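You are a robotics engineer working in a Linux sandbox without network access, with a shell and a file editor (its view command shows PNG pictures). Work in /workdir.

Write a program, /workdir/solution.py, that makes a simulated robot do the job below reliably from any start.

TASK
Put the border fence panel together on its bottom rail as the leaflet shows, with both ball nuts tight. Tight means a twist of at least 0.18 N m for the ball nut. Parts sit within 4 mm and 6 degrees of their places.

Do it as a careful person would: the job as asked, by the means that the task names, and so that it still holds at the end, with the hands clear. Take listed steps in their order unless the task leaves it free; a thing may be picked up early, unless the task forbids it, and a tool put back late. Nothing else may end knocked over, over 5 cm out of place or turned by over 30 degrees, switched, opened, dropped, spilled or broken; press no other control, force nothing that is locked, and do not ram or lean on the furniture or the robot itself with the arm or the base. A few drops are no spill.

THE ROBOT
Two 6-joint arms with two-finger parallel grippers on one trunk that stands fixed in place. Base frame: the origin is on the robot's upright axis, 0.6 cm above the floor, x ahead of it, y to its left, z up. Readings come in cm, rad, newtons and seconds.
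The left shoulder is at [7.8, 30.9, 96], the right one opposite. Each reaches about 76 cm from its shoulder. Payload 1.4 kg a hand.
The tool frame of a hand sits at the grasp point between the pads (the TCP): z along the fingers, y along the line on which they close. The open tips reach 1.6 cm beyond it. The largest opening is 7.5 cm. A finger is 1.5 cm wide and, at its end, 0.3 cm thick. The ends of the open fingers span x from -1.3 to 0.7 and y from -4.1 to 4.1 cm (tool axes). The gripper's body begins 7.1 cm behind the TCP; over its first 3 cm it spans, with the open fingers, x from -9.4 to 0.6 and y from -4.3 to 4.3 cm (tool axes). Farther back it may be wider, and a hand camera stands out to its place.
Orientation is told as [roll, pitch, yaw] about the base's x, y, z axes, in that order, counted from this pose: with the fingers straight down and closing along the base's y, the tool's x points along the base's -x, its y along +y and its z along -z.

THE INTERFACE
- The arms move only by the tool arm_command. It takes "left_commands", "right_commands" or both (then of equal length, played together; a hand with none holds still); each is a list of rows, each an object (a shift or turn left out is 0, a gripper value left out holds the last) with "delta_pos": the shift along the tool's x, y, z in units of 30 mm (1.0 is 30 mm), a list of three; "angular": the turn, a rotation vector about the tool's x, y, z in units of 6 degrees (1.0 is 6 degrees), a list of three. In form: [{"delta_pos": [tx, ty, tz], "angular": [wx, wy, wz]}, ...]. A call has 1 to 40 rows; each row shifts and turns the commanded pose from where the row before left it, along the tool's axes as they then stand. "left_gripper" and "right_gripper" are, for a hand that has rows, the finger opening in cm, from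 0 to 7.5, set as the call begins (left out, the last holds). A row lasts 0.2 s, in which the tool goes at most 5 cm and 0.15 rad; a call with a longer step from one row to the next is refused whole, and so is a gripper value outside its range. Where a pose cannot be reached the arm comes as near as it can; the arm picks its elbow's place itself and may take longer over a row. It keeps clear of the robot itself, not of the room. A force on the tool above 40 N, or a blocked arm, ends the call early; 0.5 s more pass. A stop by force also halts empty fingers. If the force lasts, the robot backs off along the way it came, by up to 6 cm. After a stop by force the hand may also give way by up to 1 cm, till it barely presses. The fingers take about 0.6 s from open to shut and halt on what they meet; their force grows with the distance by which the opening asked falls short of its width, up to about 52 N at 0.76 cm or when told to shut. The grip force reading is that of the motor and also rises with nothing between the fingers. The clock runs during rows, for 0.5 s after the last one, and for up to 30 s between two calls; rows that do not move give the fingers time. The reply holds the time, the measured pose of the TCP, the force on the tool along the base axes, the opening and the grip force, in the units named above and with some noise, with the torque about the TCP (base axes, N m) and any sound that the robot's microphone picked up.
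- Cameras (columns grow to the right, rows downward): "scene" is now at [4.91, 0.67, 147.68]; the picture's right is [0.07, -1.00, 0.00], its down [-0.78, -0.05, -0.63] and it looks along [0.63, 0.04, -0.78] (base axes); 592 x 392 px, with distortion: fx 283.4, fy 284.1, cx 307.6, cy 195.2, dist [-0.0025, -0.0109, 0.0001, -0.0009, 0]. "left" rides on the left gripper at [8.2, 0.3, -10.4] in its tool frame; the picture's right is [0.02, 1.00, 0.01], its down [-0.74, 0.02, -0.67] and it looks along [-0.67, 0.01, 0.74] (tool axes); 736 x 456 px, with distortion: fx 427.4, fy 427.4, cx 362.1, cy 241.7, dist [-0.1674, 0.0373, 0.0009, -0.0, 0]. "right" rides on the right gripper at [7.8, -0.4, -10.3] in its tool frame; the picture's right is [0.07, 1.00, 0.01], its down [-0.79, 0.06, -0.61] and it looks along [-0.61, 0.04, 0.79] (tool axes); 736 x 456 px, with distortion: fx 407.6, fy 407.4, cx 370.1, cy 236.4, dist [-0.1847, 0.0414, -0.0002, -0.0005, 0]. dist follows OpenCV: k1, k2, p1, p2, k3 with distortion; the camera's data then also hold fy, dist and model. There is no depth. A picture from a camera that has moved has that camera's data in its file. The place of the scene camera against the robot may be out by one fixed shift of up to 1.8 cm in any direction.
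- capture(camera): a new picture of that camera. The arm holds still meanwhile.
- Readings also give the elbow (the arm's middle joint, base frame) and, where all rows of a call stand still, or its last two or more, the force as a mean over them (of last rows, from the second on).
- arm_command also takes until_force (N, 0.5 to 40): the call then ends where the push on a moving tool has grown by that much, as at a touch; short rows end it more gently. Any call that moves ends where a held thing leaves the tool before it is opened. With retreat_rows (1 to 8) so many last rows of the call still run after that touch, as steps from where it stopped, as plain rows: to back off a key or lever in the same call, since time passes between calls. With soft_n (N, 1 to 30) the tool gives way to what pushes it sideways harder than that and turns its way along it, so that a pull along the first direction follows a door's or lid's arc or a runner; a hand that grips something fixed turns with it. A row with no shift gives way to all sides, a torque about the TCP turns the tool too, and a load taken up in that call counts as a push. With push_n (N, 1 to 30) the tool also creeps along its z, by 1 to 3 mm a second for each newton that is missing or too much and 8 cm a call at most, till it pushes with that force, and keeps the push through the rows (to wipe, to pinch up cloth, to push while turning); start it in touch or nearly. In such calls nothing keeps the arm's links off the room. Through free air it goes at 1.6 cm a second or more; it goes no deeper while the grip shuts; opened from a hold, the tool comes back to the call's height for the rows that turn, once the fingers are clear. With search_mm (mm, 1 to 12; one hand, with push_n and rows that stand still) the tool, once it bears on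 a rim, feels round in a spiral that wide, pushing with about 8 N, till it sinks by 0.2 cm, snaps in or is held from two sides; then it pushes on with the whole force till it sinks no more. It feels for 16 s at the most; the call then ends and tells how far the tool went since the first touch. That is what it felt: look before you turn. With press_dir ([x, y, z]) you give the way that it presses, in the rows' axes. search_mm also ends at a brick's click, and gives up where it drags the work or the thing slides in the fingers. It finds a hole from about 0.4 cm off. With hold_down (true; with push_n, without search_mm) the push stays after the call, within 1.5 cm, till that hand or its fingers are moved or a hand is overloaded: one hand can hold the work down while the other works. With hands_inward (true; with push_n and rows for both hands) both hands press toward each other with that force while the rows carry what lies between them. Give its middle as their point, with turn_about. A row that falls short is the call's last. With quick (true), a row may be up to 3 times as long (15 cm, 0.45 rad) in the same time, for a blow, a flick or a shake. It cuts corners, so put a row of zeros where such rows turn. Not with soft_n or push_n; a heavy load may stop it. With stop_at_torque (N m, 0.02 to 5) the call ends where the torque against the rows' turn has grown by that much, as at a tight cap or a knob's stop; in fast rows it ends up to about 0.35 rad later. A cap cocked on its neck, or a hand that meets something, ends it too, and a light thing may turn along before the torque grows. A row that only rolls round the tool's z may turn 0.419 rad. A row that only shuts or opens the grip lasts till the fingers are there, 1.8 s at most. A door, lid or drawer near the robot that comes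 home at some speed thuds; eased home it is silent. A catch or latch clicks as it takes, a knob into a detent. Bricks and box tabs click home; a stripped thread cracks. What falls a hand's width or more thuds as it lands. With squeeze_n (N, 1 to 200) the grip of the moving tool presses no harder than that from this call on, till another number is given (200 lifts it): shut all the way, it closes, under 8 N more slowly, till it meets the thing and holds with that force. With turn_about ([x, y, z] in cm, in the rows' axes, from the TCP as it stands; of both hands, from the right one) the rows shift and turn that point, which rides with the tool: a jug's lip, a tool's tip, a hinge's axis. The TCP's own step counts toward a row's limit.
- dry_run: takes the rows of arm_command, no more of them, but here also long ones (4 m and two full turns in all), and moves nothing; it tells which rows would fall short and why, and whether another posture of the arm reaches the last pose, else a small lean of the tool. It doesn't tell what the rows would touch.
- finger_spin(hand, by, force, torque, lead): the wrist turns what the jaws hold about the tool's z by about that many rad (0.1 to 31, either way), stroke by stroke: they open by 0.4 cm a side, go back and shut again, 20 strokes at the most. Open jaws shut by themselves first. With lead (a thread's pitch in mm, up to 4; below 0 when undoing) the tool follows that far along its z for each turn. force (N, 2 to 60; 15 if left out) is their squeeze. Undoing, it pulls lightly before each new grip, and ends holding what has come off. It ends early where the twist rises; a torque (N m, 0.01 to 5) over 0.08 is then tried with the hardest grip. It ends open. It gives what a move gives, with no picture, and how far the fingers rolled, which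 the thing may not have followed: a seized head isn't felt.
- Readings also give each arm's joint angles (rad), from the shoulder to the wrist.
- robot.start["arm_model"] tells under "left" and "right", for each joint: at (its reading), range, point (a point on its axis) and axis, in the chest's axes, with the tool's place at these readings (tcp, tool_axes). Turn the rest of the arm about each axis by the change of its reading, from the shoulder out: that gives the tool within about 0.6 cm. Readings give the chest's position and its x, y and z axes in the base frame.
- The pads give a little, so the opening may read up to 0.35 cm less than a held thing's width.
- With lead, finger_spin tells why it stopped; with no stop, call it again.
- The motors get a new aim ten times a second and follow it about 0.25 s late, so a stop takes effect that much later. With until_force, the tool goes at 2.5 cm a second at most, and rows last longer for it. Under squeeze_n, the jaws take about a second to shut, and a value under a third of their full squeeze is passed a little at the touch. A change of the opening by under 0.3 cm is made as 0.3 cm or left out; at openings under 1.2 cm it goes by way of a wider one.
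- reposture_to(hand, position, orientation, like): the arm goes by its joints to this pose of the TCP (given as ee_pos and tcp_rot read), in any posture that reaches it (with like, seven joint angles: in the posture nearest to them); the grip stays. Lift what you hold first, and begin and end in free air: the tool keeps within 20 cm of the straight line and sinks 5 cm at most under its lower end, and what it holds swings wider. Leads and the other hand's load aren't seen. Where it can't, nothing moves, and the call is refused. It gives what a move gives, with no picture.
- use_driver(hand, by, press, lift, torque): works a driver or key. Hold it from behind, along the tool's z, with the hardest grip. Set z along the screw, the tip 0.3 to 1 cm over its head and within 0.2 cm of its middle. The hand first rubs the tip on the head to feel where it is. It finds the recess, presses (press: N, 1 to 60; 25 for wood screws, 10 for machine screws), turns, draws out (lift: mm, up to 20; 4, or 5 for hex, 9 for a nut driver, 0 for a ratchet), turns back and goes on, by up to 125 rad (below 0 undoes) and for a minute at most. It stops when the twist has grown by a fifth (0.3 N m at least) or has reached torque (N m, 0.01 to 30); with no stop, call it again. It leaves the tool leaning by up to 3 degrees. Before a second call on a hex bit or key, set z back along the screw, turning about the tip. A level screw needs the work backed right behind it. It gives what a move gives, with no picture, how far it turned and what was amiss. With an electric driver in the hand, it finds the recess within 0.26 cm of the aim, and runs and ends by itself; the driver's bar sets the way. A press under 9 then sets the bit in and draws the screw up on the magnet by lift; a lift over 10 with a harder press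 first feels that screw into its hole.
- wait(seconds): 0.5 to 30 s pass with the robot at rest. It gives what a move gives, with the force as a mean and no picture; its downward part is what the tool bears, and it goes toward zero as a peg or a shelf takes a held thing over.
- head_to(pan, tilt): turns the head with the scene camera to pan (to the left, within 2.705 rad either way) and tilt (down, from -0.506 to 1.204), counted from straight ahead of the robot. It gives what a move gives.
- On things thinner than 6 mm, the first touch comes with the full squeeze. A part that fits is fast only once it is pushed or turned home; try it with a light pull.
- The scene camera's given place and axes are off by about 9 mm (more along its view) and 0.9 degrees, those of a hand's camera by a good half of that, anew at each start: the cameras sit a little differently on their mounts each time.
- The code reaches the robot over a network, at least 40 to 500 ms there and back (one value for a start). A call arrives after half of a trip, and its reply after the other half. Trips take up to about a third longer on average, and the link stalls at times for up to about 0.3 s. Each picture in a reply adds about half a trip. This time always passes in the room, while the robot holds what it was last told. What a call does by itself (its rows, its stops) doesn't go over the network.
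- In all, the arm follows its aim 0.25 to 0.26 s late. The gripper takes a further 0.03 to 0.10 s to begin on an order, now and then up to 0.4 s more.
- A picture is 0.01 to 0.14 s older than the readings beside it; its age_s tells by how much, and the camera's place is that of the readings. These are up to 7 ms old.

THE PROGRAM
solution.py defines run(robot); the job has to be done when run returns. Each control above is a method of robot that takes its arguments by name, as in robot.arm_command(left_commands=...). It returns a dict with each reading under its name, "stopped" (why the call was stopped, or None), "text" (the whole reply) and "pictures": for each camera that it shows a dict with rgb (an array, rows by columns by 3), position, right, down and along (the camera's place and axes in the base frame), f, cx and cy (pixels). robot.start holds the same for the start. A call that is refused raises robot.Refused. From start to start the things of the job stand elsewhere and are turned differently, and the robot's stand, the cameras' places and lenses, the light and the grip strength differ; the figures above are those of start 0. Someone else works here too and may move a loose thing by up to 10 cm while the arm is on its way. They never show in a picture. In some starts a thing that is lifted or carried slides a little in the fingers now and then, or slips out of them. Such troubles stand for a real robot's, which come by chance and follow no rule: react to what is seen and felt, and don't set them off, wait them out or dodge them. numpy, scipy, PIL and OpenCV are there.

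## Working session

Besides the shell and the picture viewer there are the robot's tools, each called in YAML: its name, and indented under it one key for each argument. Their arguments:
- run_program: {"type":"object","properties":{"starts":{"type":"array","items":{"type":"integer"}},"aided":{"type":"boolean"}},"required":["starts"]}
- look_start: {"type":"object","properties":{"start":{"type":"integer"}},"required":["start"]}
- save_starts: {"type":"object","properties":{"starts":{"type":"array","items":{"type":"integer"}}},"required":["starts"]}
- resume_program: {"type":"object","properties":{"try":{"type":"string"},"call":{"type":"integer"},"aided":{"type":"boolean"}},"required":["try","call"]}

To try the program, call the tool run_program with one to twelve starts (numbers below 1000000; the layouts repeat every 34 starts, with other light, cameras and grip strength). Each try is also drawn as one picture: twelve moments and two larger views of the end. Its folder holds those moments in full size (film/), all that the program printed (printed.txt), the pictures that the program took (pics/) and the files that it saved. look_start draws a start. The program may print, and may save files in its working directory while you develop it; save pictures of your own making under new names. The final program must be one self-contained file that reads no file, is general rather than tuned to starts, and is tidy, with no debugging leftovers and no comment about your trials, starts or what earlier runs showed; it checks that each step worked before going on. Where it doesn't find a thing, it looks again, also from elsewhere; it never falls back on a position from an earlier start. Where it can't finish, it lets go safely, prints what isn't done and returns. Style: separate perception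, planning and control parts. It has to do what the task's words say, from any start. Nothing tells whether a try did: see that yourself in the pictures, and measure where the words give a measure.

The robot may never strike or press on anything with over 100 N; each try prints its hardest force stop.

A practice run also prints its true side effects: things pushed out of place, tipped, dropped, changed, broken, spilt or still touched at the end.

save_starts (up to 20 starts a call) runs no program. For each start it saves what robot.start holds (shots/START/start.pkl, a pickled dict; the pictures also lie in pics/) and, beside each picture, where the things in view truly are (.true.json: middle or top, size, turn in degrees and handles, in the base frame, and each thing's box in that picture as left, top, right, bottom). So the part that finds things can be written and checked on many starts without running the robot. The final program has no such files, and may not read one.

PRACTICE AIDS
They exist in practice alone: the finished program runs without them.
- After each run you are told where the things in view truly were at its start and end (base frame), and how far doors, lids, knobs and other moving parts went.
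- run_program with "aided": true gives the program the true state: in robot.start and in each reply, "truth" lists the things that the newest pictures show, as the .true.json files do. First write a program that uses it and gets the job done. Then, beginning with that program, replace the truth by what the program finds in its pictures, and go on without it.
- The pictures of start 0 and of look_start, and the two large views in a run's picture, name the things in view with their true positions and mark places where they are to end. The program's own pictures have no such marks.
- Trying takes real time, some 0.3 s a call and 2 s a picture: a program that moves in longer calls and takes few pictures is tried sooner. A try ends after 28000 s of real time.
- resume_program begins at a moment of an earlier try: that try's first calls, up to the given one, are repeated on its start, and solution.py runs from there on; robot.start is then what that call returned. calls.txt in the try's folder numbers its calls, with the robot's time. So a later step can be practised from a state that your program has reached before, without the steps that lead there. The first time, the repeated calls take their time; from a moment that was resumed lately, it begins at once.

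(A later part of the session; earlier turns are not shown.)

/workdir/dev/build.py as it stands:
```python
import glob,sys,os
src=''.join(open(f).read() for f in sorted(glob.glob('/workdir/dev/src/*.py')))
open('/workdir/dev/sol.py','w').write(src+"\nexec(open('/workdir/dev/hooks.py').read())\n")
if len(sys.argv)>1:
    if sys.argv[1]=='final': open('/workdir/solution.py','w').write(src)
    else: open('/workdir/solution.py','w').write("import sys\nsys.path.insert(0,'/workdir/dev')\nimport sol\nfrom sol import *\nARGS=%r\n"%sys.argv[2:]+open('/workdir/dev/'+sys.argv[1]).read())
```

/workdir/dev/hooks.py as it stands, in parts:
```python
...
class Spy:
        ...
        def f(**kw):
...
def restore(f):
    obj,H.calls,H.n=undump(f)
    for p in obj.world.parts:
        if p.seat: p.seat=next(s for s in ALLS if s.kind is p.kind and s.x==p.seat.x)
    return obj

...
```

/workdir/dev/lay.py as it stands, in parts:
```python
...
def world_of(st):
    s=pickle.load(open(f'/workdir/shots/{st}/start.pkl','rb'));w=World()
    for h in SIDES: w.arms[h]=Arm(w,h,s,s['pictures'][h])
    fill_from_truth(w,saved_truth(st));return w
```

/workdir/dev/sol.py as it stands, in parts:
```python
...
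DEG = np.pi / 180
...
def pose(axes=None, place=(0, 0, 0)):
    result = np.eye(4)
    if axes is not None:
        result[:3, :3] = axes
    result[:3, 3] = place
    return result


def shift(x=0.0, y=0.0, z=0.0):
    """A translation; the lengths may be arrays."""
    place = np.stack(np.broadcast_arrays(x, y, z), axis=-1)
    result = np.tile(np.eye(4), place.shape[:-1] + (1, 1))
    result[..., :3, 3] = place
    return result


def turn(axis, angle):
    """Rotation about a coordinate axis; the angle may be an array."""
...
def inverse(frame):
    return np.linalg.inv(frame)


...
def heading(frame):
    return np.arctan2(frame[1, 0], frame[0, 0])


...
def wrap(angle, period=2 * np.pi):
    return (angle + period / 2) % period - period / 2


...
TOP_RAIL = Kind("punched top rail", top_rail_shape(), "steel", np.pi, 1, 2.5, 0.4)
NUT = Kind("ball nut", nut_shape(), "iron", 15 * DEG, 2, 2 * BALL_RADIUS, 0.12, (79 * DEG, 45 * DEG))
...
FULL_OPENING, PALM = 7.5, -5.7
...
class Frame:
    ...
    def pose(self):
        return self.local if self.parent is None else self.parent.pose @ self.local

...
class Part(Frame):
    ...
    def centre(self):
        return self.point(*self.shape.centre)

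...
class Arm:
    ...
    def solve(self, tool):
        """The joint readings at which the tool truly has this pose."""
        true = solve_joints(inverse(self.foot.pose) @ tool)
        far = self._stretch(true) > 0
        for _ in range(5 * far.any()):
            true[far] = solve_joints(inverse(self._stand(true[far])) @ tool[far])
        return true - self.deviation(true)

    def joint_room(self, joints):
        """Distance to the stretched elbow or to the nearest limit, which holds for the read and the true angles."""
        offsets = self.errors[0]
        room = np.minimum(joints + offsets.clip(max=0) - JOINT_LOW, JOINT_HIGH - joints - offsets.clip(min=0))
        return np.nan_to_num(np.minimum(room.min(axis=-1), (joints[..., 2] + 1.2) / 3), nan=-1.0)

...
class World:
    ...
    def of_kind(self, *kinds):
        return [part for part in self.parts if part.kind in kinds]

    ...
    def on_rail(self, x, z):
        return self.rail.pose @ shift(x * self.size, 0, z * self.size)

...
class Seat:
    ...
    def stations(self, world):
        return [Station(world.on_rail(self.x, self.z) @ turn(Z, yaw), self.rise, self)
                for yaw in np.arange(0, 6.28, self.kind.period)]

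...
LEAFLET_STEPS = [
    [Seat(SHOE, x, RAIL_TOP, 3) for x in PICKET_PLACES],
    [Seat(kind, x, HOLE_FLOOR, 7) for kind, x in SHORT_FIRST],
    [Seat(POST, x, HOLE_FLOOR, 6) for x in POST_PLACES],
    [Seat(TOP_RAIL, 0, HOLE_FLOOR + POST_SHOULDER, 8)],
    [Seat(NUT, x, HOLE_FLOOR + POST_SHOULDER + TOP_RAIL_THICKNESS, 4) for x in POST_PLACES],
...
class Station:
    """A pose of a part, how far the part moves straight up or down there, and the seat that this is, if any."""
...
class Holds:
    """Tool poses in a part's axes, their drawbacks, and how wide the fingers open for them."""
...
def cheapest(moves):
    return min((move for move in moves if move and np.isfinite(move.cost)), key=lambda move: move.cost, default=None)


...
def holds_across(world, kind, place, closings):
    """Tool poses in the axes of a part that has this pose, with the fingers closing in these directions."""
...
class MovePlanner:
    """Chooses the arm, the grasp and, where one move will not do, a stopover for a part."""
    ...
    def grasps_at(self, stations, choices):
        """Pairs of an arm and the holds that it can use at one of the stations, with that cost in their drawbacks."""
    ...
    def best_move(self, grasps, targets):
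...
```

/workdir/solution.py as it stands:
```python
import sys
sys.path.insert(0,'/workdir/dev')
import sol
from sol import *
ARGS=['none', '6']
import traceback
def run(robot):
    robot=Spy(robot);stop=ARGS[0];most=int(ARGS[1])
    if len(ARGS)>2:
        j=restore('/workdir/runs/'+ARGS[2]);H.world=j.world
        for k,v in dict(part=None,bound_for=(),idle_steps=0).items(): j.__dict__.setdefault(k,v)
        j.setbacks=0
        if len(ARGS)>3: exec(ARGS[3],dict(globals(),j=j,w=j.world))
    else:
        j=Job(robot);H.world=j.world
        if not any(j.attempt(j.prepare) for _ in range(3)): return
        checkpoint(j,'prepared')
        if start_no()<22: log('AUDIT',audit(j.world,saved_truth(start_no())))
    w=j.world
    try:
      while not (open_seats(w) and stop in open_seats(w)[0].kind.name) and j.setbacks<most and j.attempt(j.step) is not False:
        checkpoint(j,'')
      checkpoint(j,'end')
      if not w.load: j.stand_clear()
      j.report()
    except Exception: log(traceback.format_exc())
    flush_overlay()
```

```bash
cd /workdir/dev; cat src/55_views.py src/60_driver.py
```

```text
# =============================================================================
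# Planning: where to look from
# =============================================================================

@dataclass
class Mate:
    """A point on a carried part, and the point on another part that it has to meet."""
    part: Part
    point: tuple
    base: Part
    base_point: tuple

    @property
    def here(self):
        return self.part.point(*self.point)

    @property
    def there(self):
        return self.base.point(*self.base_point)

    @property
    def doubt(self):
        """How ill known the sideways gap between the two points is."""
        covariance = self.part.world.doubt(self.part, self.base, self.here)
        return np.sqrt(np.linalg.eigvalsh(covariance[:2, :2])[-1])


def stages_of(world, part, seat, place):
    """The groups of mates that a part meets, one after the other, on its way down to this pose."""
    def tops(*kinds):
        bases = [base for base in world.of_kind(*kinds) if base.seat and (seat.kind is TOP_RAIL or base.seat.x == seat.x)]
        return [Mate(part, (round(place[:3, 0] @ world.rail.pose[:3, 0]) * (base.seat.x - seat.x), 0, 0),
                     base, (0, 0, base.shape.extent[2])) for base in bases]

    into_rail = [Mate(part, (0, 0, 0), world.rail, (seat.x, 0, RAIL_TOP))]
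    stages = {SHOE: [into_rail], PLAIN: [tops(SHOE), into_rail], TWISTED: [tops(SHOE), into_rail], POST: [into_rail],
              TOP_RAIL: [tops(TWISTED), tops(PLAIN), tops(POST)], NUT: [tops(POST)], FINIAL: [tops(PLAIN, TWISTED)]}
    return [mates for mates in stages[seat.kind] if mates]


def view_points(world, arm, target, distances, count=40, bearing=None):
    """Free joint angles, the handiest first, at which the arm's camera looks past its fingers at a point."""
    random, tries, room = np.random.default_rng(), 6000, Room(world, arm)
    rays = unit(np.c_[random.uniform(-0.55, 0.55, tries), random.uniform(-0.36, -0.05, tries), np.ones(tries)])
    in_camera = rays * random.uniform(*distances, (tries, 1))
    fingers = Screen([(inverse(arm.camera.local), hand_shape(FULL_OPENING).slabs, 1.0)])
    in_tool = apply(arm.camera.local, in_camera[~fingers.hides(in_camera)])
    yaws, tilts, rolls = random.uniform((-2.6, -0.5, -0.3), (2.6, 1.3, 0.3), (len(in_tool), 3)).T
    tools = shift(*target) @ tool_axes(yaws, tilts) @ turn(Z, rolls) @ shift(*-in_tool.T)
    joints, to_eyes = arm.solve(tools), (tools @ arm.camera.local)[:, :3, 3] - target
    usable = (arm.joint_room(joints) > 0.08) & (np.abs(joints[:, 4]) < 1.15)
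    if bearing is not None:
        usable &= bearing(unit(to_eyes))
    usable[usable] = room.gaps(tools[usable, :3, 3], 3.0) > TRAVEL_MARGIN
    usable[usable] = ~world.screen(shift(*target), None, [arm, *world.parts]).hides(to_eyes[usable])
    joints = joints[usable][:5 * count]
    if len(joints):
        joints = joints[room.ease(joints, FULL_OPENING, travelling=True) > 1.05][:count]
    return joints[np.argsort(norm((joints - arm.joints) * JOINT_LEVERS))]


def sight(world, arm, joints, part, about):
    """Information that a picture would give on a part's twist, in world axes about a point."""
    eye = arm.links(joints)[6] @ arm.camera.local
    seen = inverse(eye) @ part.pose
    information = OutlineFitter(arm.lens, part.shape, seen, world.size, np.eye(7),
                                world.screen(eye, arm, [part])).promise()
    information = np.linalg.solve(np.eye(6) + information @ fit_floor(seen, part.shape)[:6, :6], information)
    carry = adjoint(inverse(part.pose) @ shift(*about))
    return carry.T @ information @ carry


def views_of_mate(world, arm, mate):
    """Joint angles from which a picture tells much about a mate's gap, the best first."""
    rows = adjoint(shift(*-mate.here) @ mate.part.pose) @ world.relative_rows(mate.part, mate.base)
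    known = np.linalg.inv(rows @ world.covariance @ rows.T + np.diag(np.square([0.05] * 3 + [0.001] * 3)))
    steady = np.diag(1 / np.square([0.2] * 3 + [0.004] * 3))

    def drawback(joints):
        of_part, of_base = (sight(world, arm, joints, each, mate.here) for each in (mate.part, mate.base))
        gained = of_part - of_part @ np.linalg.solve(of_part + of_base + steady, of_part)
        doubt = np.sqrt(np.trace(np.linalg.inv(known + gained)[:2, :2]))
        return doubt * (1 + 0.002 * norm((joints - arm.joints) * JOINT_LEVERS))

    target = (mate.here + mate.there) / 2
    return sorted(view_points(world, arm, target, (16, 40), bearing=lambda way: way[:, 2] > 0.15), key=drawback)


def views_of_part(world, arm, part, distances, bearing=None):
    """Joint angles from which the arm's camera sees a part, the best first."""

    def drawback(joints):
        seen = np.trace(sight(world, arm, joints, part, part.centre)[:3, :3])
        return -np.sqrt(seen) / (1 + 0.004 * norm((joints - arm.joints) * JOINT_LEVERS))

    return sorted(view_points(world, arm, part.centre, distances, 20, bearing), key=drawback)


class Search:
    """Chooses views that show the suspects, and the spots of the bench that no hand has looked at."""

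    def __init__(self, world, scene, clue=None):
        self.world, self.spots = world, bench_grid(world, 2.5) + UP
        self.spots = self.spots[world.inside_bench(self.spots) > 1]
        self.spots = self.spots[Room(world, None, world.suspects, False).gaps(self.spots + 0.5 * UP, 1.2, 1) > 0]
        self.weights = np.where(world.in_view(scene, world.head.pose, None, self.spots), 0.05, 1.0)
        middle, reach = (world.rail.centre, 40) if clue is None else (clue, 18)
        self.weights *= np.exp(-0.5 * (norm((self.spots - middle)[:, :2]) / reach) ** 2)
        self.weights *= apply(inverse(world.rail.pose), self.spots)[:, 1] < 28
        self.urgency = {}

    def _shown(self, arm, eye):
        in_view = self.world.in_view(arm.lens, eye, arm, self.spots)
        return in_view & (norm(self.spots - eye[:3, 3]) < CLOSE_VIEW - 3)

    def _merit(self, arm, joints):
        world, eye = self.world, arm.links(joints)[6] @ arm.camera.local
        merit = self.weights @ self._shown(arm, eye)
        for part, urgency in self.urgency.items():
            way = eye[:3, 3] - part.centre
            nearness = np.clip((CLOSE_VIEW - norm(way)) / 10, 0, 1)
            if nearness and (part.certainty == SUSPECT or unit(way) @ part.first_bearing < NEW_SIDE - 0.01):
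                merit += urgency * nearness * world.share_in_view(arm.lens, eye, arm, part) ** 3
        return merit / (1 + 0.002 * norm((joints - arm.joints) * JOINT_LEVERS))

    def next_views(self):
        """An arm and its view points, the best first, for the place that is most in need of a look."""
        self.urgency = {part: self.urgency.get(part, 30.0) for part in self.world.unsure}
        nearby = cdist(self.spots, self.spots) < 8
        best = (nearby @ self.weights).argmax()
        suspect = max(self.urgency, key=self.urgency.get, default=None)
        target = suspect.centre if suspect and self.urgency[suspect] > nearby[best] @ self.weights else self.spots[best]
        arm = self.world.nearest_arm(target)
        views = view_points(self.world, arm, target, (20, 38), 30, lambda way: way[:, 2] > 0.45)
        views = sorted(views, key=lambda joints: -self._merit(arm, joints))
        self.weights[norm(self.spots - target) < 8] *= 0.5
        for part in self.urgency:
            self.urgency[part] *= 0.5 if norm(part.centre - target) < 1 else 1
        return arm, views

    def note_view(self, arm):
        self.weights[self._shown(arm, arm.camera.pose)] *= 0.15


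# =============================================================================
# Control: moving the arms
# =============================================================================

ROW_SHIFT, ROW_TURN, MOST_ROWS = 3.0, 6 * DEG, 40
FRICTION = np.array([0.005, 0.0045, 0.003, 0.005, 0.0075, 0.007])
FRICTION_UNDER_LOAD = np.array([0, 0.001, 0.0014, 0.003, 0.003, 0])
SMALLEST_STEP = np.array([0.0025, 0.004, 0.005, 0.006, 0.007, 0.006])
STEP_NOISE = np.array([0.0012, 0.002, 0.0025, 0.0025, 0.0022, 0.0022])
COMPLIANCE = 1 / np.array([80, 80, 80, 10, 10, 10])
JOINT_SETS = np.array(list(itertools.product((0, 1), repeat=6)))[1:]


class Setback(Exception):
    """A step did not work out; it may be tried again."""


def row_lengths(way):
    """The steps between joint angles, as shares of what one row can do."""
    rows = inverse(forward(way[:-1])) @ forward(way[1:])
    return np.maximum(norm(rows[:, :3, 3]) / 4, Rotation.from_matrix(rows[:, :3, :3]).magnitude() / 0.15)


class Trail:
    """Learns how far each joint rests behind its command: by friction, by a load and by an offset."""

    def __init__(self, arm):
        self.arm = arm
        self.gains = np.tile([1.0, 1.0, 0.0], (6, 1))
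        self.covariance = np.tile(np.diag(np.square([0.4, 0.3, 0.003])), (6, 1, 1))
        self.ways = np.zeros(6)

    def terms(self, joints, ways):
        borne, load = np.zeros(6), self.arm.load
        if load:
            links = link_frames(joints)
            centre = apply(links[6] @ load.local, load.shape.centre)
            borne = joint_twists(links, shift(*centre))[2] * 0.0981 * load.kind.mass * load.world.size ** 3
        friction = FRICTION + FRICTION_UNDER_LOAD * np.abs(gravity_torques(joints) - borne)
        return np.c_[ways * friction, borne * COMPLIANCE, np.ones(6)]

    def lead(self, joints, ways):
        return (self.terms(joints, ways) * self.gains).sum(axis=1)

    def learn(self, moved):
        terms = self.terms(self.arm.joints, self.ways) * moved[:, None]
        cross = np.einsum("jab,jb->ja", self.covariance, terms)
        variance = (cross * terms).sum(axis=1) + 0.003 ** 2
        miss = self.arm.command - self.arm.joints - (terms * self.gains).sum(axis=1)
        self.gains += cross * (np.clip(miss, -3 * np.sqrt(variance), 3 * np.sqrt(variance)) / variance)[:, None]
        self.gains[:, 0] = self.gains[:, 0].clip(0.3, 3.0)
        self.covariance -= cross[:, :, None] * cross[:, None] / variance[:, None, None]
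        self.covariance += np.diag(np.square([0.03, 0.02, 0.0002]))

    def forget_offset(self):
        self.gains[:, 2] = self.covariance[:, 2] = self.covariance[:, :, 2] = 0
        self.covariance[:, 2, 2] = 0.01 ** 2


class Driver:
    """Turns wished poses into rows for the robot, and keeps the arms' readings fresh."""

    def __init__(self, robot, world):
        self.robot, self.world = robot, world
        self.trails = {arm: Trail(arm) for arm in world.arms.values()}
        self.is_still = True

    def call(self, name, **arguments):
        try:
            reply = getattr(self.robot, name)(**arguments)
        except self.robot.Refused as refusal:
            raise Setback(f"{name} was refused: {refusal}") from refusal
        for arm in self.world.arms.values():
            arm.read(reply)
        return reply

    def play(self, arm, commands, opening=None, **options):
        """Plays joint commands, one to a row as far as a row goes. Tells whether all were carried out."""
        way = np.vstack([arm.command, commands])
        commands = [command for start, stop, length in zip(way, way[1:], row_lengths(way))
                    for command in np.linspace(start, stop, int(length / 0.97) + 2)[1:]]
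        for first in range(0, len(commands), MOST_ROWS):
            some = commands[first:first + MOST_ROWS]
            tools = forward(np.vstack([arm.command, some]))
            steps = [to_twist(step) for step in inverse(tools[:-1]) @ tools[1:]]
            options[f"{arm.name}_commands"] = [
                {"delta_pos": (step[:3] / ROW_SHIFT).tolist(), "angular": (step[3:] / ROW_TURN).tolist()}
                for step in steps]
            if opening is not None:
                options[f"{arm.name}_gripper"] = float(np.clip(opening, 0, FULL_OPENING))
            reply = self.call("arm_command", **options)
            self.is_still, arm.command = np.abs(some[-1] - arm.command).max() < 0.06, np.array(some[-1])
            if reply["stopped"] or "out of reach" in reply["text"]:
                arm.command = arm.joints
                self.trails[arm].forget_offset()
                return False
        return True

    def follow(self, arm, way, opening=None, free=True, strain=0.0, **options):
        """Leads the joints along a way, with commands that run ahead by what they trail and by the strain."""
        trail, at, commands = self.trails[arm], arm.joints, []
        turned_at = at
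        for joints in way:
            moves = np.abs(joints - at) > 0.3 * SMALLEST_STEP
            ways = np.where(moves, np.sign(joints - at), trail.ways)
            turned_at = np.where(ways != trail.ways, at, turned_at)
            trail.ways, at = ways, np.where(moves, joints, at)
            commands.append(joints + trail.lead(joints, ways))
        done = self.play(arm, np.add(commands, strain), opening, **options)
        if done and free:
            trail.learn((arm.joints - turned_at) * trail.ways > 0.003)
        return done

    def travel(self, arm, goal, opening=None):
        """Goes to the joint angles by a free path."""
        path = plan_path(self.world, arm, goal) if np.isfinite(goal).all() else None
        if path is None:
            raise Setback(f"the {arm.name} arm finds no way")
        way = []
        for start, stop in zip(path, path[1:]):
            for count in itertools.count(2):
                steps = np.minimum(np.minimum(np.arange(count) + 1, np.arange(count)[::-1] + 0.4) / 2.5, 1)
                leg = start + np.r_[0, np.cumsum(steps)][:, None] / steps.sum() * (stop - start)
                if row_lengths(leg).max() < 0.85:
                    break
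            way += list(leg[1:])
        if not self.follow(arm, way, opening):
            raise Setback(f"the {arm.name} arm was stopped on its way")

    def glide(self, arm, tool, step=0.7, **options):
        """Goes straight to a tool pose."""
        twist = to_twist(inverse(arm.pose) @ tool)
        count = int(max(norm(twist[:3]) / step, norm(twist[3:]) / 0.06)) + 2
        way = arm.solve(np.array([between(arm.pose, tool, share) for share in np.linspace(0, 1, count + 1)]))
        if arm.joint_room(way).min() < -0.02:
            raise Setback(f"the {arm.name} arm cannot reach that far")
        way += (arm.joints - way[0]) * np.linspace(1, 0, count + 1)[:, None]
        return self.follow(arm, way[1:], **options)

    def settle(self, arm, tool, point, tolerances, tries=8, free=True):
        """Nudges the joints till the tool has the pose, judged in world axes at a point riding on it.

        A joint that sticks moves only by jumps, so each nudge uses the set of
        joints that is likely to leave the least error.
        """
        trail, riding = self.trails[arm], apply(inverse(arm.pose), point)
        boost = np.zeros(6)
        if norm(apply(tool, riding) - point) > 0.8 or norm(to_twist(inverse(arm.pose) @ tool)[3:]) > 0.08:
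            self.glide(arm, tool, free=free)
        for attempt in range(tries + 1):
            now = arm.pose
            miss = np.r_[apply(tool, riding) - apply(now, riding), to_twist(tool @ inverse(now))[3:]] / tolerances
            if norm(miss) < 1 + 0.07 * attempt or attempt == tries:
                return norm(miss)
            twists = joint_twists(arm.links(arm.joints), shift(*apply(now, riding))) / np.array(tolerances)[:, None]
            chosen = twists * JOINT_SETS[:, None]
            steps = np.linalg.pinv(chosen) @ miss * JOINT_SETS
            steps = np.sign(steps) * np.clip(np.abs(steps), SMALLEST_STEP, 0.03)
            step = steps[np.argmin(norm(miss - steps @ twists.T) ** 2 + ((chosen * STEP_NOISE) ** 2).sum(axis=(1, 2)))]
            boost *= np.sign(step) == trail.ways
            trail.ways, before = np.where(step != 0, np.sign(step), trail.ways), arm.joints
            resting = np.clip(arm.command - before, trail.lead(before, -0.8), trail.lead(before, 0.8))
            command = before + np.where(step != 0, step + trail.lead(before, trail.ways) + boost * trail.ways, resting)
            self.play(arm, [(arm.command + command) / 2, command] if norm(step) > 0.02 else [command])
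            moved = (arm.joints - before) * np.sign(step) > 0.0015
            boost = np.where(moved, 0, boost + 0.4 * SMALLEST_STEP)
            if free:
                trail.learn(moved)

    def press(self, arm, tools, point, forces):
        """Goes through the tool poses while a point that rides on the tool pushes with these forces (N)."""
        riding, way = apply(inverse(arm.pose), point), arm.solve(tools)
        if arm.joint_room(way).min() < -0.02:
            raise Setback(f"the {arm.name} arm cannot reach that far")
        levers = np.array([joint_twists(arm.links(joints), shift(*apply(tool, riding)))[:3] / 100
                           for joints, tool in zip(way, tools)])
        torques = (levers * np.broadcast_to(forces, (len(way), 3))[..., None]).sum(axis=1)
        self.follow(arm, way, free=False, strain=torques * COMPLIANCE)

    def relax(self, arm):
        """Stops pushing and bearing: the hand gives way to what it holds."""
        trail = self.trails[arm]
        for _ in range(3):
            slack = arm.joints + trail.gains[:, 2]
            if (np.abs(arm.command - slack) < 0.008 + trail.lead(arm.joints, 1) - trail.lead(arm.joints, 0)).all():
                break
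            self.play(arm, [(arm.command + slack) / 2, slack])

    def rest(self, arm):
        """After a long move the joints creep on for a moment."""
        if not self.is_still:
            self.play(arm, [arm.command])

    def grip(self, arm, opening, **options):
        """Sets the fingers and waits till they are at rest."""
        self.play(arm, [arm.command], opening, **options)
        for _ in range(3):
            before = arm.opening
            if opening and abs(before - opening) < 0.3:
                break
            self.play(arm, [arm.command])
            if abs(arm.opening - before) < 0.03:
                break
```

```bash
cd /workdir/dev; cat h2.py; cat R; cat S; ls ../runs/036_start0 | grep ck_ | tr '\n' ' '; echo; grep -n "MOVE\|SETBACK" ../runs/036_start0/log.txt | cut -c1-170 | sed -n 18,80p
```

```text
from sol import *
import sys
j=restore('/workdir/runs/'+sys.argv[1]);w=j.world
seats=ready_steps(w)[0]
for p in w.of_kind(seats[0].kind):
  if p.seat: continue
  pl=MovePlanner(w,p);print(p.kind.name,p.centre,p.certainty,p.setbacks,'lean',lean(p.pose)/DEG,'axis',p.pose[:3,2],[(a.name,len(h.poses),h.drawbacks[0]) for a,h in pl.grasps])
  for s in seats:
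    t=s.stations(w);print(s.x,'direct',pl.best_move(pl.grasps,t))
    so,cr=pl.stopovers(0);print(len(so))
    on=pl.grasps_at(t,possible_holds(w,p.kind,so[0].pose)[:1]);print('onward',[(a.name,len(h.poses),h.drawbacks[0],np.unique((np.arccos(-h.poses[:,2,2])/DEG).round())) for a,h in on])
    print('rough',np.isfinite(pl.rough_costs(pl.grasps,so)).sum(),np.isfinite(pl.rough_costs(on,so)).sum())
    print(pl.by_stopover(t))
#!/bin/bash
# R run from to [grep -v] [width]
awk -v a=$2 -v b=$3 '{n=substr($1,2)+0; if(n>=a&&n<=b) print}' /workdir/runs/$1/log.txt | grep -v "${4:-CHECK\|scene}" | cut -c1-${5:-170}
#!/usr/bin/env python3
# S run : one short line per start
import sys,glob,re
for d in sorted(glob.glob('/workdir/runs/'+sys.argv[1]+'*')):
    out=[];dep=0;bad=0;last=''
    for l in open(d+'/log.txt'):
        m=re.match(r'\[(\d+) (\d+)\] +(\S+) ?(.*)',l)
        if not m:
            if 'Error' in l: out.append('\n  '+l.strip()[:150])
            continue
        c,t,k,r=m.groups()
        if k=='AUDIT': out.append('[%s] %s\n '%(c,r[:200]))
        elif k=='depth': dep+=1
        elif k=='settle': bad+=float(r.split()[1])>3
        elif k=='MOVE' and 'open 0.0' in r: out.append('DRAG@'+c)
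        elif k=='SETBACK': out.append('<%s %s>'%(c,r[:60].replace('the ','')))
        elif k=='!!': out.append('<%s !!%s>'%(c,r[12:70]))
        elif k=='CHECKPOINT': last='t=%s %s'%(t,r.split()[-1])
        elif k=='PUT':
            n=r.split();n=n[0][:2] if 'picket'==n[1] else n[1][:2];y=re.search(r'yaw (\S+) tilt (\S+)',r)
            out.append(n+('_' if ' None ' in r else '')+(str(dep) if dep>dict(pl=2,tw=2,to=3).get(n,1) else '')+'!'*bad+('(y%s t%s)'%y.groups() if y and ' None ' not in r and n!='nu' and (abs(float(y[1]))>3 or float(y[2])>2) else ''));dep=bad=0
    print(d.split('/')[-1],' '.join(out),last)
ck_108.pkl ck_121.pkl ck_133.pkl ck_143.pkl ck_156.pkl ck_171.pkl ck_183.pkl ck_196.pkl ck_221.pkl ck_238.pkl ck_260.pkl ck_275.pkl ck_296.pkl ck_309.pkl ck_322.pkl ck_340.pkl ck_351.pkl ck_369.pkl ck_383.pkl ck_401.pkl ck_413.pkl ck_425.pkl ck_438.pkl ck_448.pkl ck_458.pkl ck_468.pkl ck_479.pkl ck_488.pkl ck_498.pkl ck_508.pkl ck_515.pkl ck_521.pkl ck_527.pkl ck_533.pkl ck_539.pkl ck_65.pkl ck_76.pkl ck_86.pkl ck_98.pkl 
154:[309 523] SETBACK the fingers do not get round the twisted picket
156:[310 523] MOVE twisted picket right [55.61 21.76 85.04] cost 1.1 hold [ 0.   -0.39 18.36] tilt 76 open 2.8 2.8
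161:[322 536] SETBACK the right arm cannot reach that far
163:[322 536] MOVE twisted picket right [55.3  22.07 87.13] cost 0.0 hold [-0.   -0.29 18.44] tilt 76 open 2.4 2.8
175:[341 566] MOVE end post left [44.56 25.25 83.3 ] cost 0.0 hold [-0.   -0.26 13.14] tilt 40 open 3.6 -14.0
182:[351 579] MOVE end post left [44.25 25.43 87.97] cost 0.0 hold [-0.01 -0.15 13.22] tilt 41 open 3.1 -14.0
191:[370 613] MOVE end post right [46.99 17.76 83.28] cost 0.1 hold [ 0.   -0.31 13.08] tilt 52 open 3.6 14.0
198:[383 638] MOVE end post right [47.09 17.84 88.59] cost 0.0 hold [ 0.02 -0.19 13.08] tilt 53 open 3.1 14.0
207:[402 669] MOVE bud finial right [ 70.86 -46.78  77.23] cost 2.9 hold [ 0.27 -0.46  1.7 ] tilt 46 open 3.5 [36.   19.   74.32]
214:[413 687] MOVE bud finial right [ 71.14 -46.5   80.42] cost 1.1 hold [-0.01 -1.08  1.46] tilt 50 open 3.1 [38.   14.   74.32]
220:[426 714] MOVE bud finial right [ 57.59 -41.66  77.26] cost 1.6 hold [0.2  0.   1.91] tilt 16 open 2.9 [ 42.   -40.    73.44]
227:[438 735] MOVE bud finial right [ 57.66 -41.58  80.45] cost 1.0 hold [ 0.34 -0.01  1.83] tilt 17 open 3.1 [ 57.   -46.    74.32]
233:[449 747] MOVE bud finial right [ 56.88 -45.72  77.21] cost 1.1 hold [0.55 0.   1.72] tilt 46 open 3.6 [ 41.   -46.    73.43]
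240:[458 762] MOVE bud finial right [ 56.82 -45.49  80.51] cost 1.0 hold [ 0.43 -0.    1.77] tilt 46 open 3.1 [ 44.   -51.    73.43]
246:[469 774] MOVE ball nut right [ 66.59 -20.56  74.87] cost 13.8 hold [-0.34 -0.13  2.48] tilt 114 open 4.8 [33.19 -1.   74.5 ]
251:[479 793] SETBACK the fingers do not get round the ball nut
253:[480 793] MOVE ball nut right [ 66.6  -20.57  74.87] cost 14.5 hold [-0.34 -0.13  2.48] tilt 114 open 4.8 [35.95 -4.25 74.5 ]
258:[488 803] SETBACK the fingers do not get round the ball nut
260:[489 803] MOVE ball nut right [ 66.59 -20.53  74.86] cost 14.4 hold [-0.34 -0.13  2.48] tilt 114 open 4.8 [ 54.78 -47.33  75.39]
267:[498 814] MOVE ball nut right [ 66.11 -20.57  78.26] cost 9.0 hold [-0.07  0.01  2.62] tilt 113 open 4.2 [34.8  21.32 75.39]
```

View /workdir/start0/pics/000_scene.png

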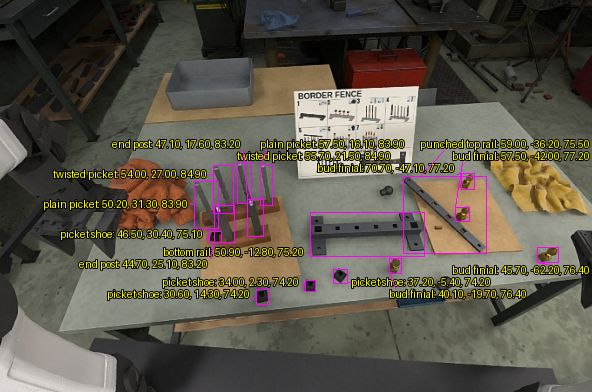

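```bash
cd /workdir/dev; export OMP_NUM_THREADS=1; python3 build.py; time python3 h2.py 036_start0/ck_401.pkl 2>&1 | cut -c1-400; grep -n "MOVE\|SETBACK" ../runs/036_start16/log.txt | cut -c1-170 | tail -8; ls ../runs/036_start16 | grep ck_ | tr '\n' ' '; cat lay.py; cat h1.py
```

```text
punched top rail [ 59.04 -35.93  75.53] 2 0 lean 3.5478016706727344 axis [-0.06 -0.01  1.  ] [('right', 19, np.float64(0.011732082799813076)), ('right', 19, np.float64(0.6117320827998131))]
0 direct None
11
onward [('left', 20, np.float64(0.6352966893003846), array([52., 58., 64., 70., 76.]))]
rough 9 0
None
184:[358 750] MOVE end post right [37.57 24.07 88.86] cost 0.3 hold [ 0.24  0.01 10.56] tilt 52 open 3.1 14.0
193:[378 788] MOVE punched top rail right [ 39.73 -28.33  76.94] cost 0.0 hold [ 0.07 -0.    0.79] tilt 10 open 4.1 0
200:[391 809] MOVE punched top rail right [ 39.37 -28.29  80.23] cost 0.0 hold [ 0.01 -0.    0.85] tilt 10 open 3.6 0
220:[424 862] MOVE ball nut right [ 50.17 -14.5   75.92] cost 1.1 hold [-0.38  0.    2.52] tilt 107 open 4.8 [41.02 -0.82 75.52]
227:[435 888] MOVE ball nut right [ 49.79 -14.7   79.31] cost 1.3 hold [-0.29  0.02  2.63] tilt 109 open 4.2 [46.38 -6.97 75.52]
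233:[445 908] MOVE ball nut left [46.85 -5.24 75.88] cost 0.3 hold [-0.3   0.01  2.9 ] tilt 48 open 4.8 -14.0
240:[456 932] MOVE ball nut left [46.86 -4.9  79.19] cost 0.0 hold [-0.23  0.02  2.93] tilt 48 open 4.2 -14.0
277:[564 1223] MOVE ball nut right [ 56.55 -53.02  75.91] cost 4.3 hold [-0.36 -0.    2.81] tilt 63 open 4.1 [ 43.3  -18.04  75.54]
ck_108.pkl ck_123.pkl ck_135.pkl ck_146.pkl ck_157.pkl ck_171.pkl ck_184.pkl ck_199.pkl ck_213.pkl ck_250.pkl ck_261.pkl ck_283.pkl ck_294.pkl ck_313.pkl ck_324.pkl ck_342.pkl ck_358.pkl ck_377.pkl ck_391.pkl ck_423.pkl ck_435.pkl ck_444.pkl ck_456.pkl ck_472.pkl ck_563.pkl ck_582.pkl ck_67.pkl ck_79.pkl ck_94.pkl # world from saved truth, for offline planning tests
import pickle,json,glob
KINDS={k.name:k for k in(BOTTOM_RAIL,SHOE,PLAIN,TWISTED,POST,TOP_RAIL,NUT,FINIAL)}
def saved_truth(st):
    seen={}
    for f in glob.glob(f'/workdir/shots/{st}/pics/*.true.json'):
        for t in json.load(open(f))['things']: seen[(t['name'],tuple(t['centre']))]=t
    return list(seen.values())
def fill_from_truth(w,tr,spread=(.3,.3,.05,.004,.004,.05)):
    r=[t for t in tr if t['name']=='bottom rail'][0];w.kit.value=r['size'][0]/32;w.table.local=shift(z=r['foot_top_z'][0])
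    for t in tr:
        yaw=t['yaw']*DEG
        if t is r: yaw=wrap(yaw+QUARTER,np.pi)-QUARTER
        k=KINDS[t['name']]
        p=Part(w,k,shift(*t['centre'])@turn(Z,yaw)@shift(*-k.shape.centre*w.size),w.table);p.loosen(spread);p.certainty=SURE
        if t is r: w.rail=p
        if t['tilt'] or k in BARS: p.loosen([0,0,0,.01+t['tilt']*DEG,.01+t['tilt']*DEG,0])
    pk=w.of_kind(PLAIN,TWISTED);po=w.of_kind(POST);best=None
    for p in po:
      for x in RACK_POSTS:
        for yaw in np.arange(-135,-45,.5)*DEG:
            T=shift(*p.pose[:2,3],w.bench)@turn(Z,yaw)@shift(-x*w.size)
            H=apply(T,np.array([(a,0,0) for a in RACK_POSTS]+[(a,RACK_DEPTH,0) for a in RACK_PICKETS])*w.size)
            c=sum(min(norm(H[:,:2]-b.pose[:2,3]).min(),1)**2 for b in pk+po)
            if best is None or c<best[0]:best=c,T
    Part(w,RACK,best[1],w.table).shape=board_shape((13.15,13,13.15,14.5),True)
    t=w.of_kind(TOP_RAIL)[0];R=turn(Z,wrap(heading(t.pose),np.pi)-QUARTER);sd=np.sign((w.rail.centre-t.centre)@R[:3,0])
    Part(w,BOARD,shift(*t.centre[:2],w.bench)@R@shift(-7*sd),w.table)
    Part(w,LEAFLET,w.rail.pose@shift(0,22,0),w.table);w.front=w.rail.pose@shift(y=-21)
def world_of(st):
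    s=pickle.load(open(f'/workdir/shots/{st}/start.pkl','rb'));w=World()
    for h in SIDES: w.arms[h]=Arm(w,h,s,s['pictures'][h])
    fill_from_truth(w,saved_truth(st));return w
from sol import *
import sys
for st in map(int,sys.argv[1:]):
    w=world_of(st)
    for a in w.arms.values(): a.joints=a.command=parked(a)
    out=[]
    for k in range(14):
        if ready_steps(w)[0][0].kind is not SHOE: break
        t=time.time();m=next_move(w,False)
        if not m: out.append('NONE %.0fs %s'%(time.time()-t,[p.centre[:2] for p in w.of_kind(SHOE) if not p.seat]));break
        p=m.part;out.append('%s%s %s %.1f %s->%s (%.0fs)'%('DRAG '*(m.opening==0),p.kind.name.split()[-1],m.arm.name[0],m.cost,p.centre[:2].round(),'seat' if m.target.seat else m.target.pose[:2,3].round(),time.time()-t))
        p.local=inverse(p.parent.pose)@m.target.pose;p.seat=m.target.seat
    print(st,' | '.join(out),flush=True)
real	0m1.222s
user	0m0.912s
sys	0m0.236s
```

```bash
cd /workdir/dev; export OMP_NUM_THREADS=1; cat > h3.py <<'E'
from sol import *
import sys
for st in range(22):
    w=world_of(st);p=w.of_kind(TOP_RAIL)[0];seat=LEAFLET_STEPS[3][0]
    pl=MovePlanner(w,p);out=[]
    for rise in (8,6.7):
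      seat.rise=rise
      for th in (0,10,18,26):
        cl=[p.pose[:3,:3]@(0,s*np.cos(th*DEG),k*np.sin(th*DEG)) for s in(1,-1) for k in (1,-1)]
        poses,dr=holds_across(w,TOP_RAIL,p.pose,cl)
        spine=np.outer(np.linspace(-15.5,15.5,30)*w.size,(1,0,0))+(0,0,.8)
        x,_,z=np.moveaxis((inverse(poses)[:,None]@shift(*spine.T))[...,:3,3],-1,0)
        ok=~(((z<PALM+.4)&(x>-10)&(x<1.5))|((z<-8.5)&(x>0)&(x<12))).any(1)
        h=Holds(poses[ok],dr[ok]-3*np.sin(th*DEG),4.1)
        m=pl.best_move(pl.grasps_at([Station(p.pose,3.5)],[h]),seat.stations(w))
        out.append('%4.1f%s'%(m.cost,m.arm.name[0]) if m else '  -- ')
      out.append('|')
    print('%2d rail %5.1f %5.1f yaw %4.0f bench %.1f size %.2f top %5.1f %5.1f yaw %4.0f clear %.1f'%(st,*w.rail.centre[:2],heading(w.rail.pose)/DEG,w.bench,w.size,*p.centre[:2],wrap(heading(p.pose),np.pi)/DEG,p.pose[2,3]-w.bench-.9*w.size),*out)
E
python3 h3.py
```

```text
 0 rail  50.9 -12.8 yaw  -84 bench 73.4 size 0.99 top  59.0 -36.2 yaw   37 clear 0.8   --    --    --    --  |   --    --    --    --  |
 1 rail  42.4   3.9 yaw  -80 bench 73.1 size 1.03 top  45.1 -23.6 yaw   14 clear 1.0  1.1r   --    --    --  |  0.7r   --    --    --  |
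 2 rail  48.8 -15.4 yaw -120 bench 73.8 size 1.02 top  37.1 -35.3 yaw  -33 clear 1.1  0.0r   --    --    --  |  0.0r   --    --    --  |
 3 rail  48.3   3.3 yaw  -67 bench 73.9 size 0.94 top  49.7 -19.5 yaw    7 clear 1.2   --   3.2l   --    --  |   --   3.2l   --    --  |
 4 rail  40.2   8.6 yaw  -66 bench 73.6 size 0.94 top  38.6 -15.9 yaw    0 clear 1.2  0.1l  3.0r   --    --  |  0.1l  3.0r   --    --  |
 5 rail  39.8  -3.2 yaw  -98 bench 74.4 size 0.99 top  40.1 -29.3 yaw  -18 clear 1.1  0.0r   --    --    --  |  0.0r   --    --    --  |
 6 rail  46.8  -0.5 yaw  -92 bench 74.6 size 1.02 top  44.7 -23.7 yaw   -6 clear 1.0  0.7r   --    --    --  |  0.4r   --    --    --  |
 7 rail  46.5  -5.5 yaw  -90 bench 75.0 size 0.96 top  42.6 -26.7 yaw  -12 clear 1.4  0.1r  0.4r   --    --  |  0.1r  0.4r   --    --  |
 8 rail  46.4  10.3 yaw  -80 bench 74.5 size 1.04 top  44.1 -13.1 yaw   11 clear 1.3  0.8l  1.1r   --    --  |  0.8l  0.9r   --    --  |
 9 rail  41.9   3.8 yaw  -89 bench 73.4 size 1.03 top  47.0 -19.0 yaw    8 clear 1.4  0.1r  0.1r   --    --  |  0.0r  0.1r   --    --  |
10 rail  47.9   2.4 yaw  -89 bench 74.4 size 1.02 top  47.4 -21.0 yaw   19 clear 0.8  0.9r   --    --    --  |  0.8r   --    --    --  |
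11 rail  53.3  -0.5 yaw  -88 bench 73.1 size 0.94 top  50.6 -28.2 yaw   -3 clear 1.2  2.7r  2.4r   --    --  |  2.1r  2.4r   --    --  |
12 rail  46.8 -10.6 yaw  -99 bench 74.3 size 1.03 top  45.5 -35.3 yaw  -25 clear 1.4  0.0r  0.1r   --    --  |  0.0r  0.0r   --    --  |
13 rail  39.5  -2.0 yaw  -86 bench 73.6 size 1.05 top  41.1 -26.0 yaw    3 clear 1.1  0.0r  7.1r   --    --  |  0.0r  7.1r   --    --  |
14 rail  54.5   6.4 yaw  -80 bench 74.4 size 0.96 top  50.8 -17.0 yaw   10 clear 1.3   --    --    --    --  |   --    --    --    --  |
15 rail  45.9   3.1 yaw  -82 bench 73.8 size 0.93 top  50.3 -21.2 yaw  -13 clear 0.9  0.8r   --    --    --  |  0.5r   --    --    --  |
16 rail  37.7  -2.8 yaw  -90 bench 74.4 size 0.98 top  39.8 -28.2 yaw    9 clear 1.2  0.0r  1.6r   --    --  |  0.0r  1.4r   --    --  |
17 rail  40.8  29.5 yaw  -75 bench 74.0 size 0.95 top  42.4  -2.3 yaw  -16 clear 0.9  0.0l   --    --    --  |  0.0l   --    --    --  |
18 rail  46.0 -10.5 yaw -109 bench 74.5 size 0.97 top  40.3 -34.1 yaw   -2 clear 1.3  0.0r  0.3r   --    --  |  0.0r  0.3r   --    --  |
19 rail  48.5  18.1 yaw  -74 bench 73.4 size 1.06 top  47.4  -7.4 yaw    2 clear 0.9  0.1l   --    --    --  |  0.1l   --    --    --  |
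20 rail  48.9  10.1 yaw  -82 bench 74.3 size 1.05 top  52.3 -13.1 yaw    5 clear 1.0  1.8l   --    --    --  |  1.8l   --    --    --  |
21 rail  43.7 -14.3 yaw -101 bench 74.3 size 1.00 top  34.3 -37.7 yaw  -12 clear 1.1  0.0r   --    --    --  |  0.0r   --    --    --  |
```

```bash
cd /workdir/dev; export OMP_NUM_THREADS=1; cat > h4.py <<'E'
from sol import *
import sys
for st in (0,3,11,14,20):
    w=world_of(st);seat=LEAFLET_STEPS[3][0]
    for a in w.arms.values():
      out=[]
      for th in (0,5,10,15,20,25,35):
        best=(-1,)
        for s in (1,-1):
          for yaw in (0,np.pi):
            for x in (0,-2,2,-4,4):
              t=np.arange(-40,31,5)*DEG
              H=turn(Z,yaw)@shift(x,0,.4)@turn(X,s*th*DEG)@pose(np.diag([-1,1,-1.]))@turn(Y,-t)@shift(z=-.8)
              T=np.array([shift(z=r)@w.on_rail(0,seat.z)@H for r in (0,6.7*w.size)])
              r=a.joint_room(a.solve(T)).min(0);k=r.argmax()
              best=max(best,(r[k],x,t[k]/DEG))
        out.append('%d:%.2f(%d,%d)'%(th,*best) if best[0]>-1 else '%d:--'%th)
      print(st,a.name[0],*out)
E
python3 h4.py
```

```text
0 l 0:-0.24(4,-29) 5:-0.23(4,-25) 10:-0.22(4,-29) 15:-0.20(4,-35) 20:0.04(-4,29) 25:0.14(-4,29) 35:0.25(-4,29)
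0 r 0:0.18(-4,-40) 5:0.24(-4,-40) 10:0.28(-4,-40) 15:0.32(-4,-40) 20:0.36(-4,-40) 25:0.39(-4,-40) 35:0.46(-4,29)
3 l 0:0.28(-4,29) 5:0.31(-4,29) 10:0.35(-4,29) 15:0.38(-4,29) 20:0.40(-4,29) 25:0.43(-4,29) 35:0.48(-4,29)
3 r 0:-- 5:-- 10:0.12(-4,-40) 15:0.19(-4,-40) 20:0.24(-4,-40) 25:0.28(-4,-40) 35:0.38(-4,29)
11 l 0:0.12(4,-40) 5:0.12(4,-40) 10:0.13(4,-40) 15:0.19(-4,29) 20:0.25(-4,29) 25:0.30(-4,29) 35:0.39(-4,29)
11 r 0:0.15(4,-40) 5:0.21(4,-40) 10:0.24(4,-40) 15:0.25(4,-40) 20:0.25(4,-40) 25:0.30(-4,29) 35:0.39(-4,29)
14 l 0:0.12(4,-40) 5:0.12(4,-35) 10:0.16(-4,29) 15:0.23(-4,29) 20:0.28(-4,29) 25:0.33(-4,29) 35:0.41(-4,29)
14 r 0:-- 5:-- 10:-- 15:0.05(4,-40) 20:0.14(4,-40) 25:0.20(4,-40) 35:0.29(4,-35)
20 l 0:0.26(4,-40) 5:0.26(4,-40) 10:0.29(-4,29) 15:0.33(-4,29) 20:0.38(-4,29) 25:0.42(-4,29) 35:0.49(-4,29)
20 r 0:0.00(4,-40) 5:0.10(4,-40) 10:0.10(4,-40) 15:0.11(4,-40) 20:0.12(4,-40) 25:0.18(-4,29) 35:0.30(-4,29)
```

```bash
cd /workdir/dev; export OMP_NUM_THREADS=1; cat > h3.py <<'E'
from sol import *
import sys
for st in (0,3,11,14,20):
    w=world_of(st);p=w.of_kind(TOP_RAIL)[0];seat=LEAFLET_STEPS[3][0]
    for step in LEAFLET_STEPS[:3]:
      for s in step:
        q=[q for q in w.of_kind(s.kind) if not q.seat]
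        if q: q[0].seat=s;q[0].local=inverse(w.table.pose)@w.on_rail(s.x,s.z)
    pl=MovePlanner(w,p);seat.rise=6.7*w.size
    poses,dr=holds_across(w,TOP_RAIL,p.pose,[p.pose[:3,1],-p.pose[:3,1]])
    spine=np.outer(np.linspace(-15.5,15.5,30)*w.size,(1,0,0))+(0,0,.8)
    x,_,z=np.moveaxis((inverse(poses)[:,None]@shift(*spine.T))[...,:3,3],-1,0)
    ok=~(((z<PALM+.4)&(x>-10)&(x<1.5))|((z<-8.5)&(x>0)&(x<12))).any(1)
    h=Holds(poses[ok],dr[ok],4.1);g=pl.grasps_at([Station(p.pose,3.5)],[h])
    for name,gr in (('direct',g),('any   ',[(a,h) for a in w.arms.values()])):
      out=[]
      for th in (0,4,7,10,14,18,25):
        t=[Station(s.pose@turn(X,k*th*DEG),s.rise,seat) for s in seat.stations(w) for k in(1,-1)]
        m=cheapest(pl.best_move([x],t) for x in gr)
        out.append('%d:%4.1f%s(%2.0f,%3.0f)'%(th,m.cost,m.arm.name[0],m.hold[0,3],np.arcsin(m.hold[2,0])/DEG) if m else '%d: --'%th)
      print(st,name,*out)
E
python3 h3.py
```

```text
0 direct 0: -- 4: 1.3r(-2,-28) 7: 0.3r(-2,-28) 10: 0.6r(-2,-22) 14: 2.5r(-2,-22) 18: -- 25: --
0 any    0: 1.6l(-6,-52) 4: 1.0r(-2, 20) 7: 0.2r( 2,-34) 10: 0.3r(-2,-28) 14: 0.8r( 4, 20) 18: 1.3r( 4, 20) 25: 2.6r(-6,-28)
3 direct 0: -- 4: -- 7: -- 10: 1.9r(-2,-40) 14: 1.5r(-2,-28) 18: 1.8r(-6,-34) 25: 2.3r( 6,-16)
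3 any    0: 0.2l(-2,-28) 4: 0.2l(-2,-28) 7: 0.2l(-2,-28) 10: 0.2l(-2,-28) 14: 1.0l( 2,-28) 18: 1.1r(-4, 20) 25: 2.3r( 6,-16)
11 direct 0: 2.1r( 4,-52) 4: 1.3r( 4,-46) 7: 0.8r( 2,-40) 10: 0.4r( 2,-40) 14: 1.3r( 2,-28) 18: 1.8r( 6,-34) 25: 2.7r( 6,-34)
11 any    0: 1.1l(-4,-52) 4: 0.8l(-4,-46) 7: 0.5l(-2,-40) 10: 0.3l(-2,-40) 14: 0.8r( 4, 20) 18: 1.1r(-4, 20) 25: 2.6l( 6,-34)
14 direct 0: -- 4: -- 7: -- 10: -- 14: -- 18: 2.3r( 6,-52) 25: 3.2r( 6,-34)
14 any    0: 0.8l(-4,-46) 4: 0.7l( 2,-40) 7: 0.5l(-2,-34) 10: 0.4l(-2,-34) 14: 1.4l(-2,-28) 18: 1.8l(-6,-46) 25: 3.1l(-6,-34)
20 direct 0: 1.8l(-7,-46) 4: 1.8l(-7,-46) 7: 1.8l(-7,-46) 10: 1.7r(-7,-52) 14: 1.7r(-7,-46) 18: 2.1r(-7,-46) 25: --
20 any    0: 0.4l(-2,-34) 4: 0.4l( 2,-34) 7: 0.4l(-2,-34) 10: 0.8l( 4, 14) 14: 1.0l( 4, 20) 18: 1.5l( 4, 20) 25: --
```

```bash
cd /workdir/dev; export OMP_NUM_THREADS=1; ./R 036_start16 564 600 | head -24; python3 h2.py 036_start16/ck_582.pkl 2>&1 | cut -c1-300; python3 - <<'E'
from sol import *
j=restore('/workdir/runs/036_start16/ck_582.pkl');w=j.world;p=w.load;print(p.local, p.parent.opening,p.parent.pose)
j=restore('/workdir/runs/036_start16/ck_563.pkl');w=j.world
for p in w.of_kind(NUT): print(p.pose[:3,2],p.centre)
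E
```

```text
[564 1223] MOVE ball nut right [ 56.55 -53.02  75.91] cost 4.3 hold [-0.36 -0.    2.81] tilt 63 open 4.1 [ 43.3  -18.04  75.54]
[567 1233] pic 122 right d0.27/1.53 nu:0.98/1
[570 1238]    settle 3 0.86 [-0.11  0.11  0.3 ] -> [ 0.04 -0.08 -0.23] F [-2.9  1.5  1.2]
[575 1245]    settle 4 1.74 [ 0.33 -0.09  0.14] -> [0.13 0.02 0.18] F [ 6.1 -3.  -0.3]
[582 1253] pic 123 right d0.01/0.26 nu:0.97/1
ball nut [ 56.45 -52.92  79.33] 2 0.25 lean 80.30559068051743 axis [-0.99 -0.02  0.17] [('right', 1, np.float64(0.0))]
14.0 direct None
150
onward [('left', 72, np.float64(2.4134065320833966), array([28., 34., 40.])), ('right', 120, np.float64(0.004032834279018003), array([ 4., 10., 16., 22., 28., 34., 40., 46.]))]
rough 0 150
None
[[ 0.43 -0.05  0.9  -2.55]
 [-0.09 -1.   -0.01  0.03]
 [ 0.9  -0.08 -0.44  1.36]
 [ 0.    0.    0.    1.  ]] 3.0 [[ -0.96  -0.     0.28  55.7 ]
 [ -0.01   1.    -0.01 -52.92]
 [ -0.28  -0.01  -0.96  79.57]
 [  0.     0.     0.     1.  ]]
[-0.98 -0.    0.18] [ 56.55 -53.02  75.91]
[-0. -0.  1.] [28.69 10.76 94.4 ]
```

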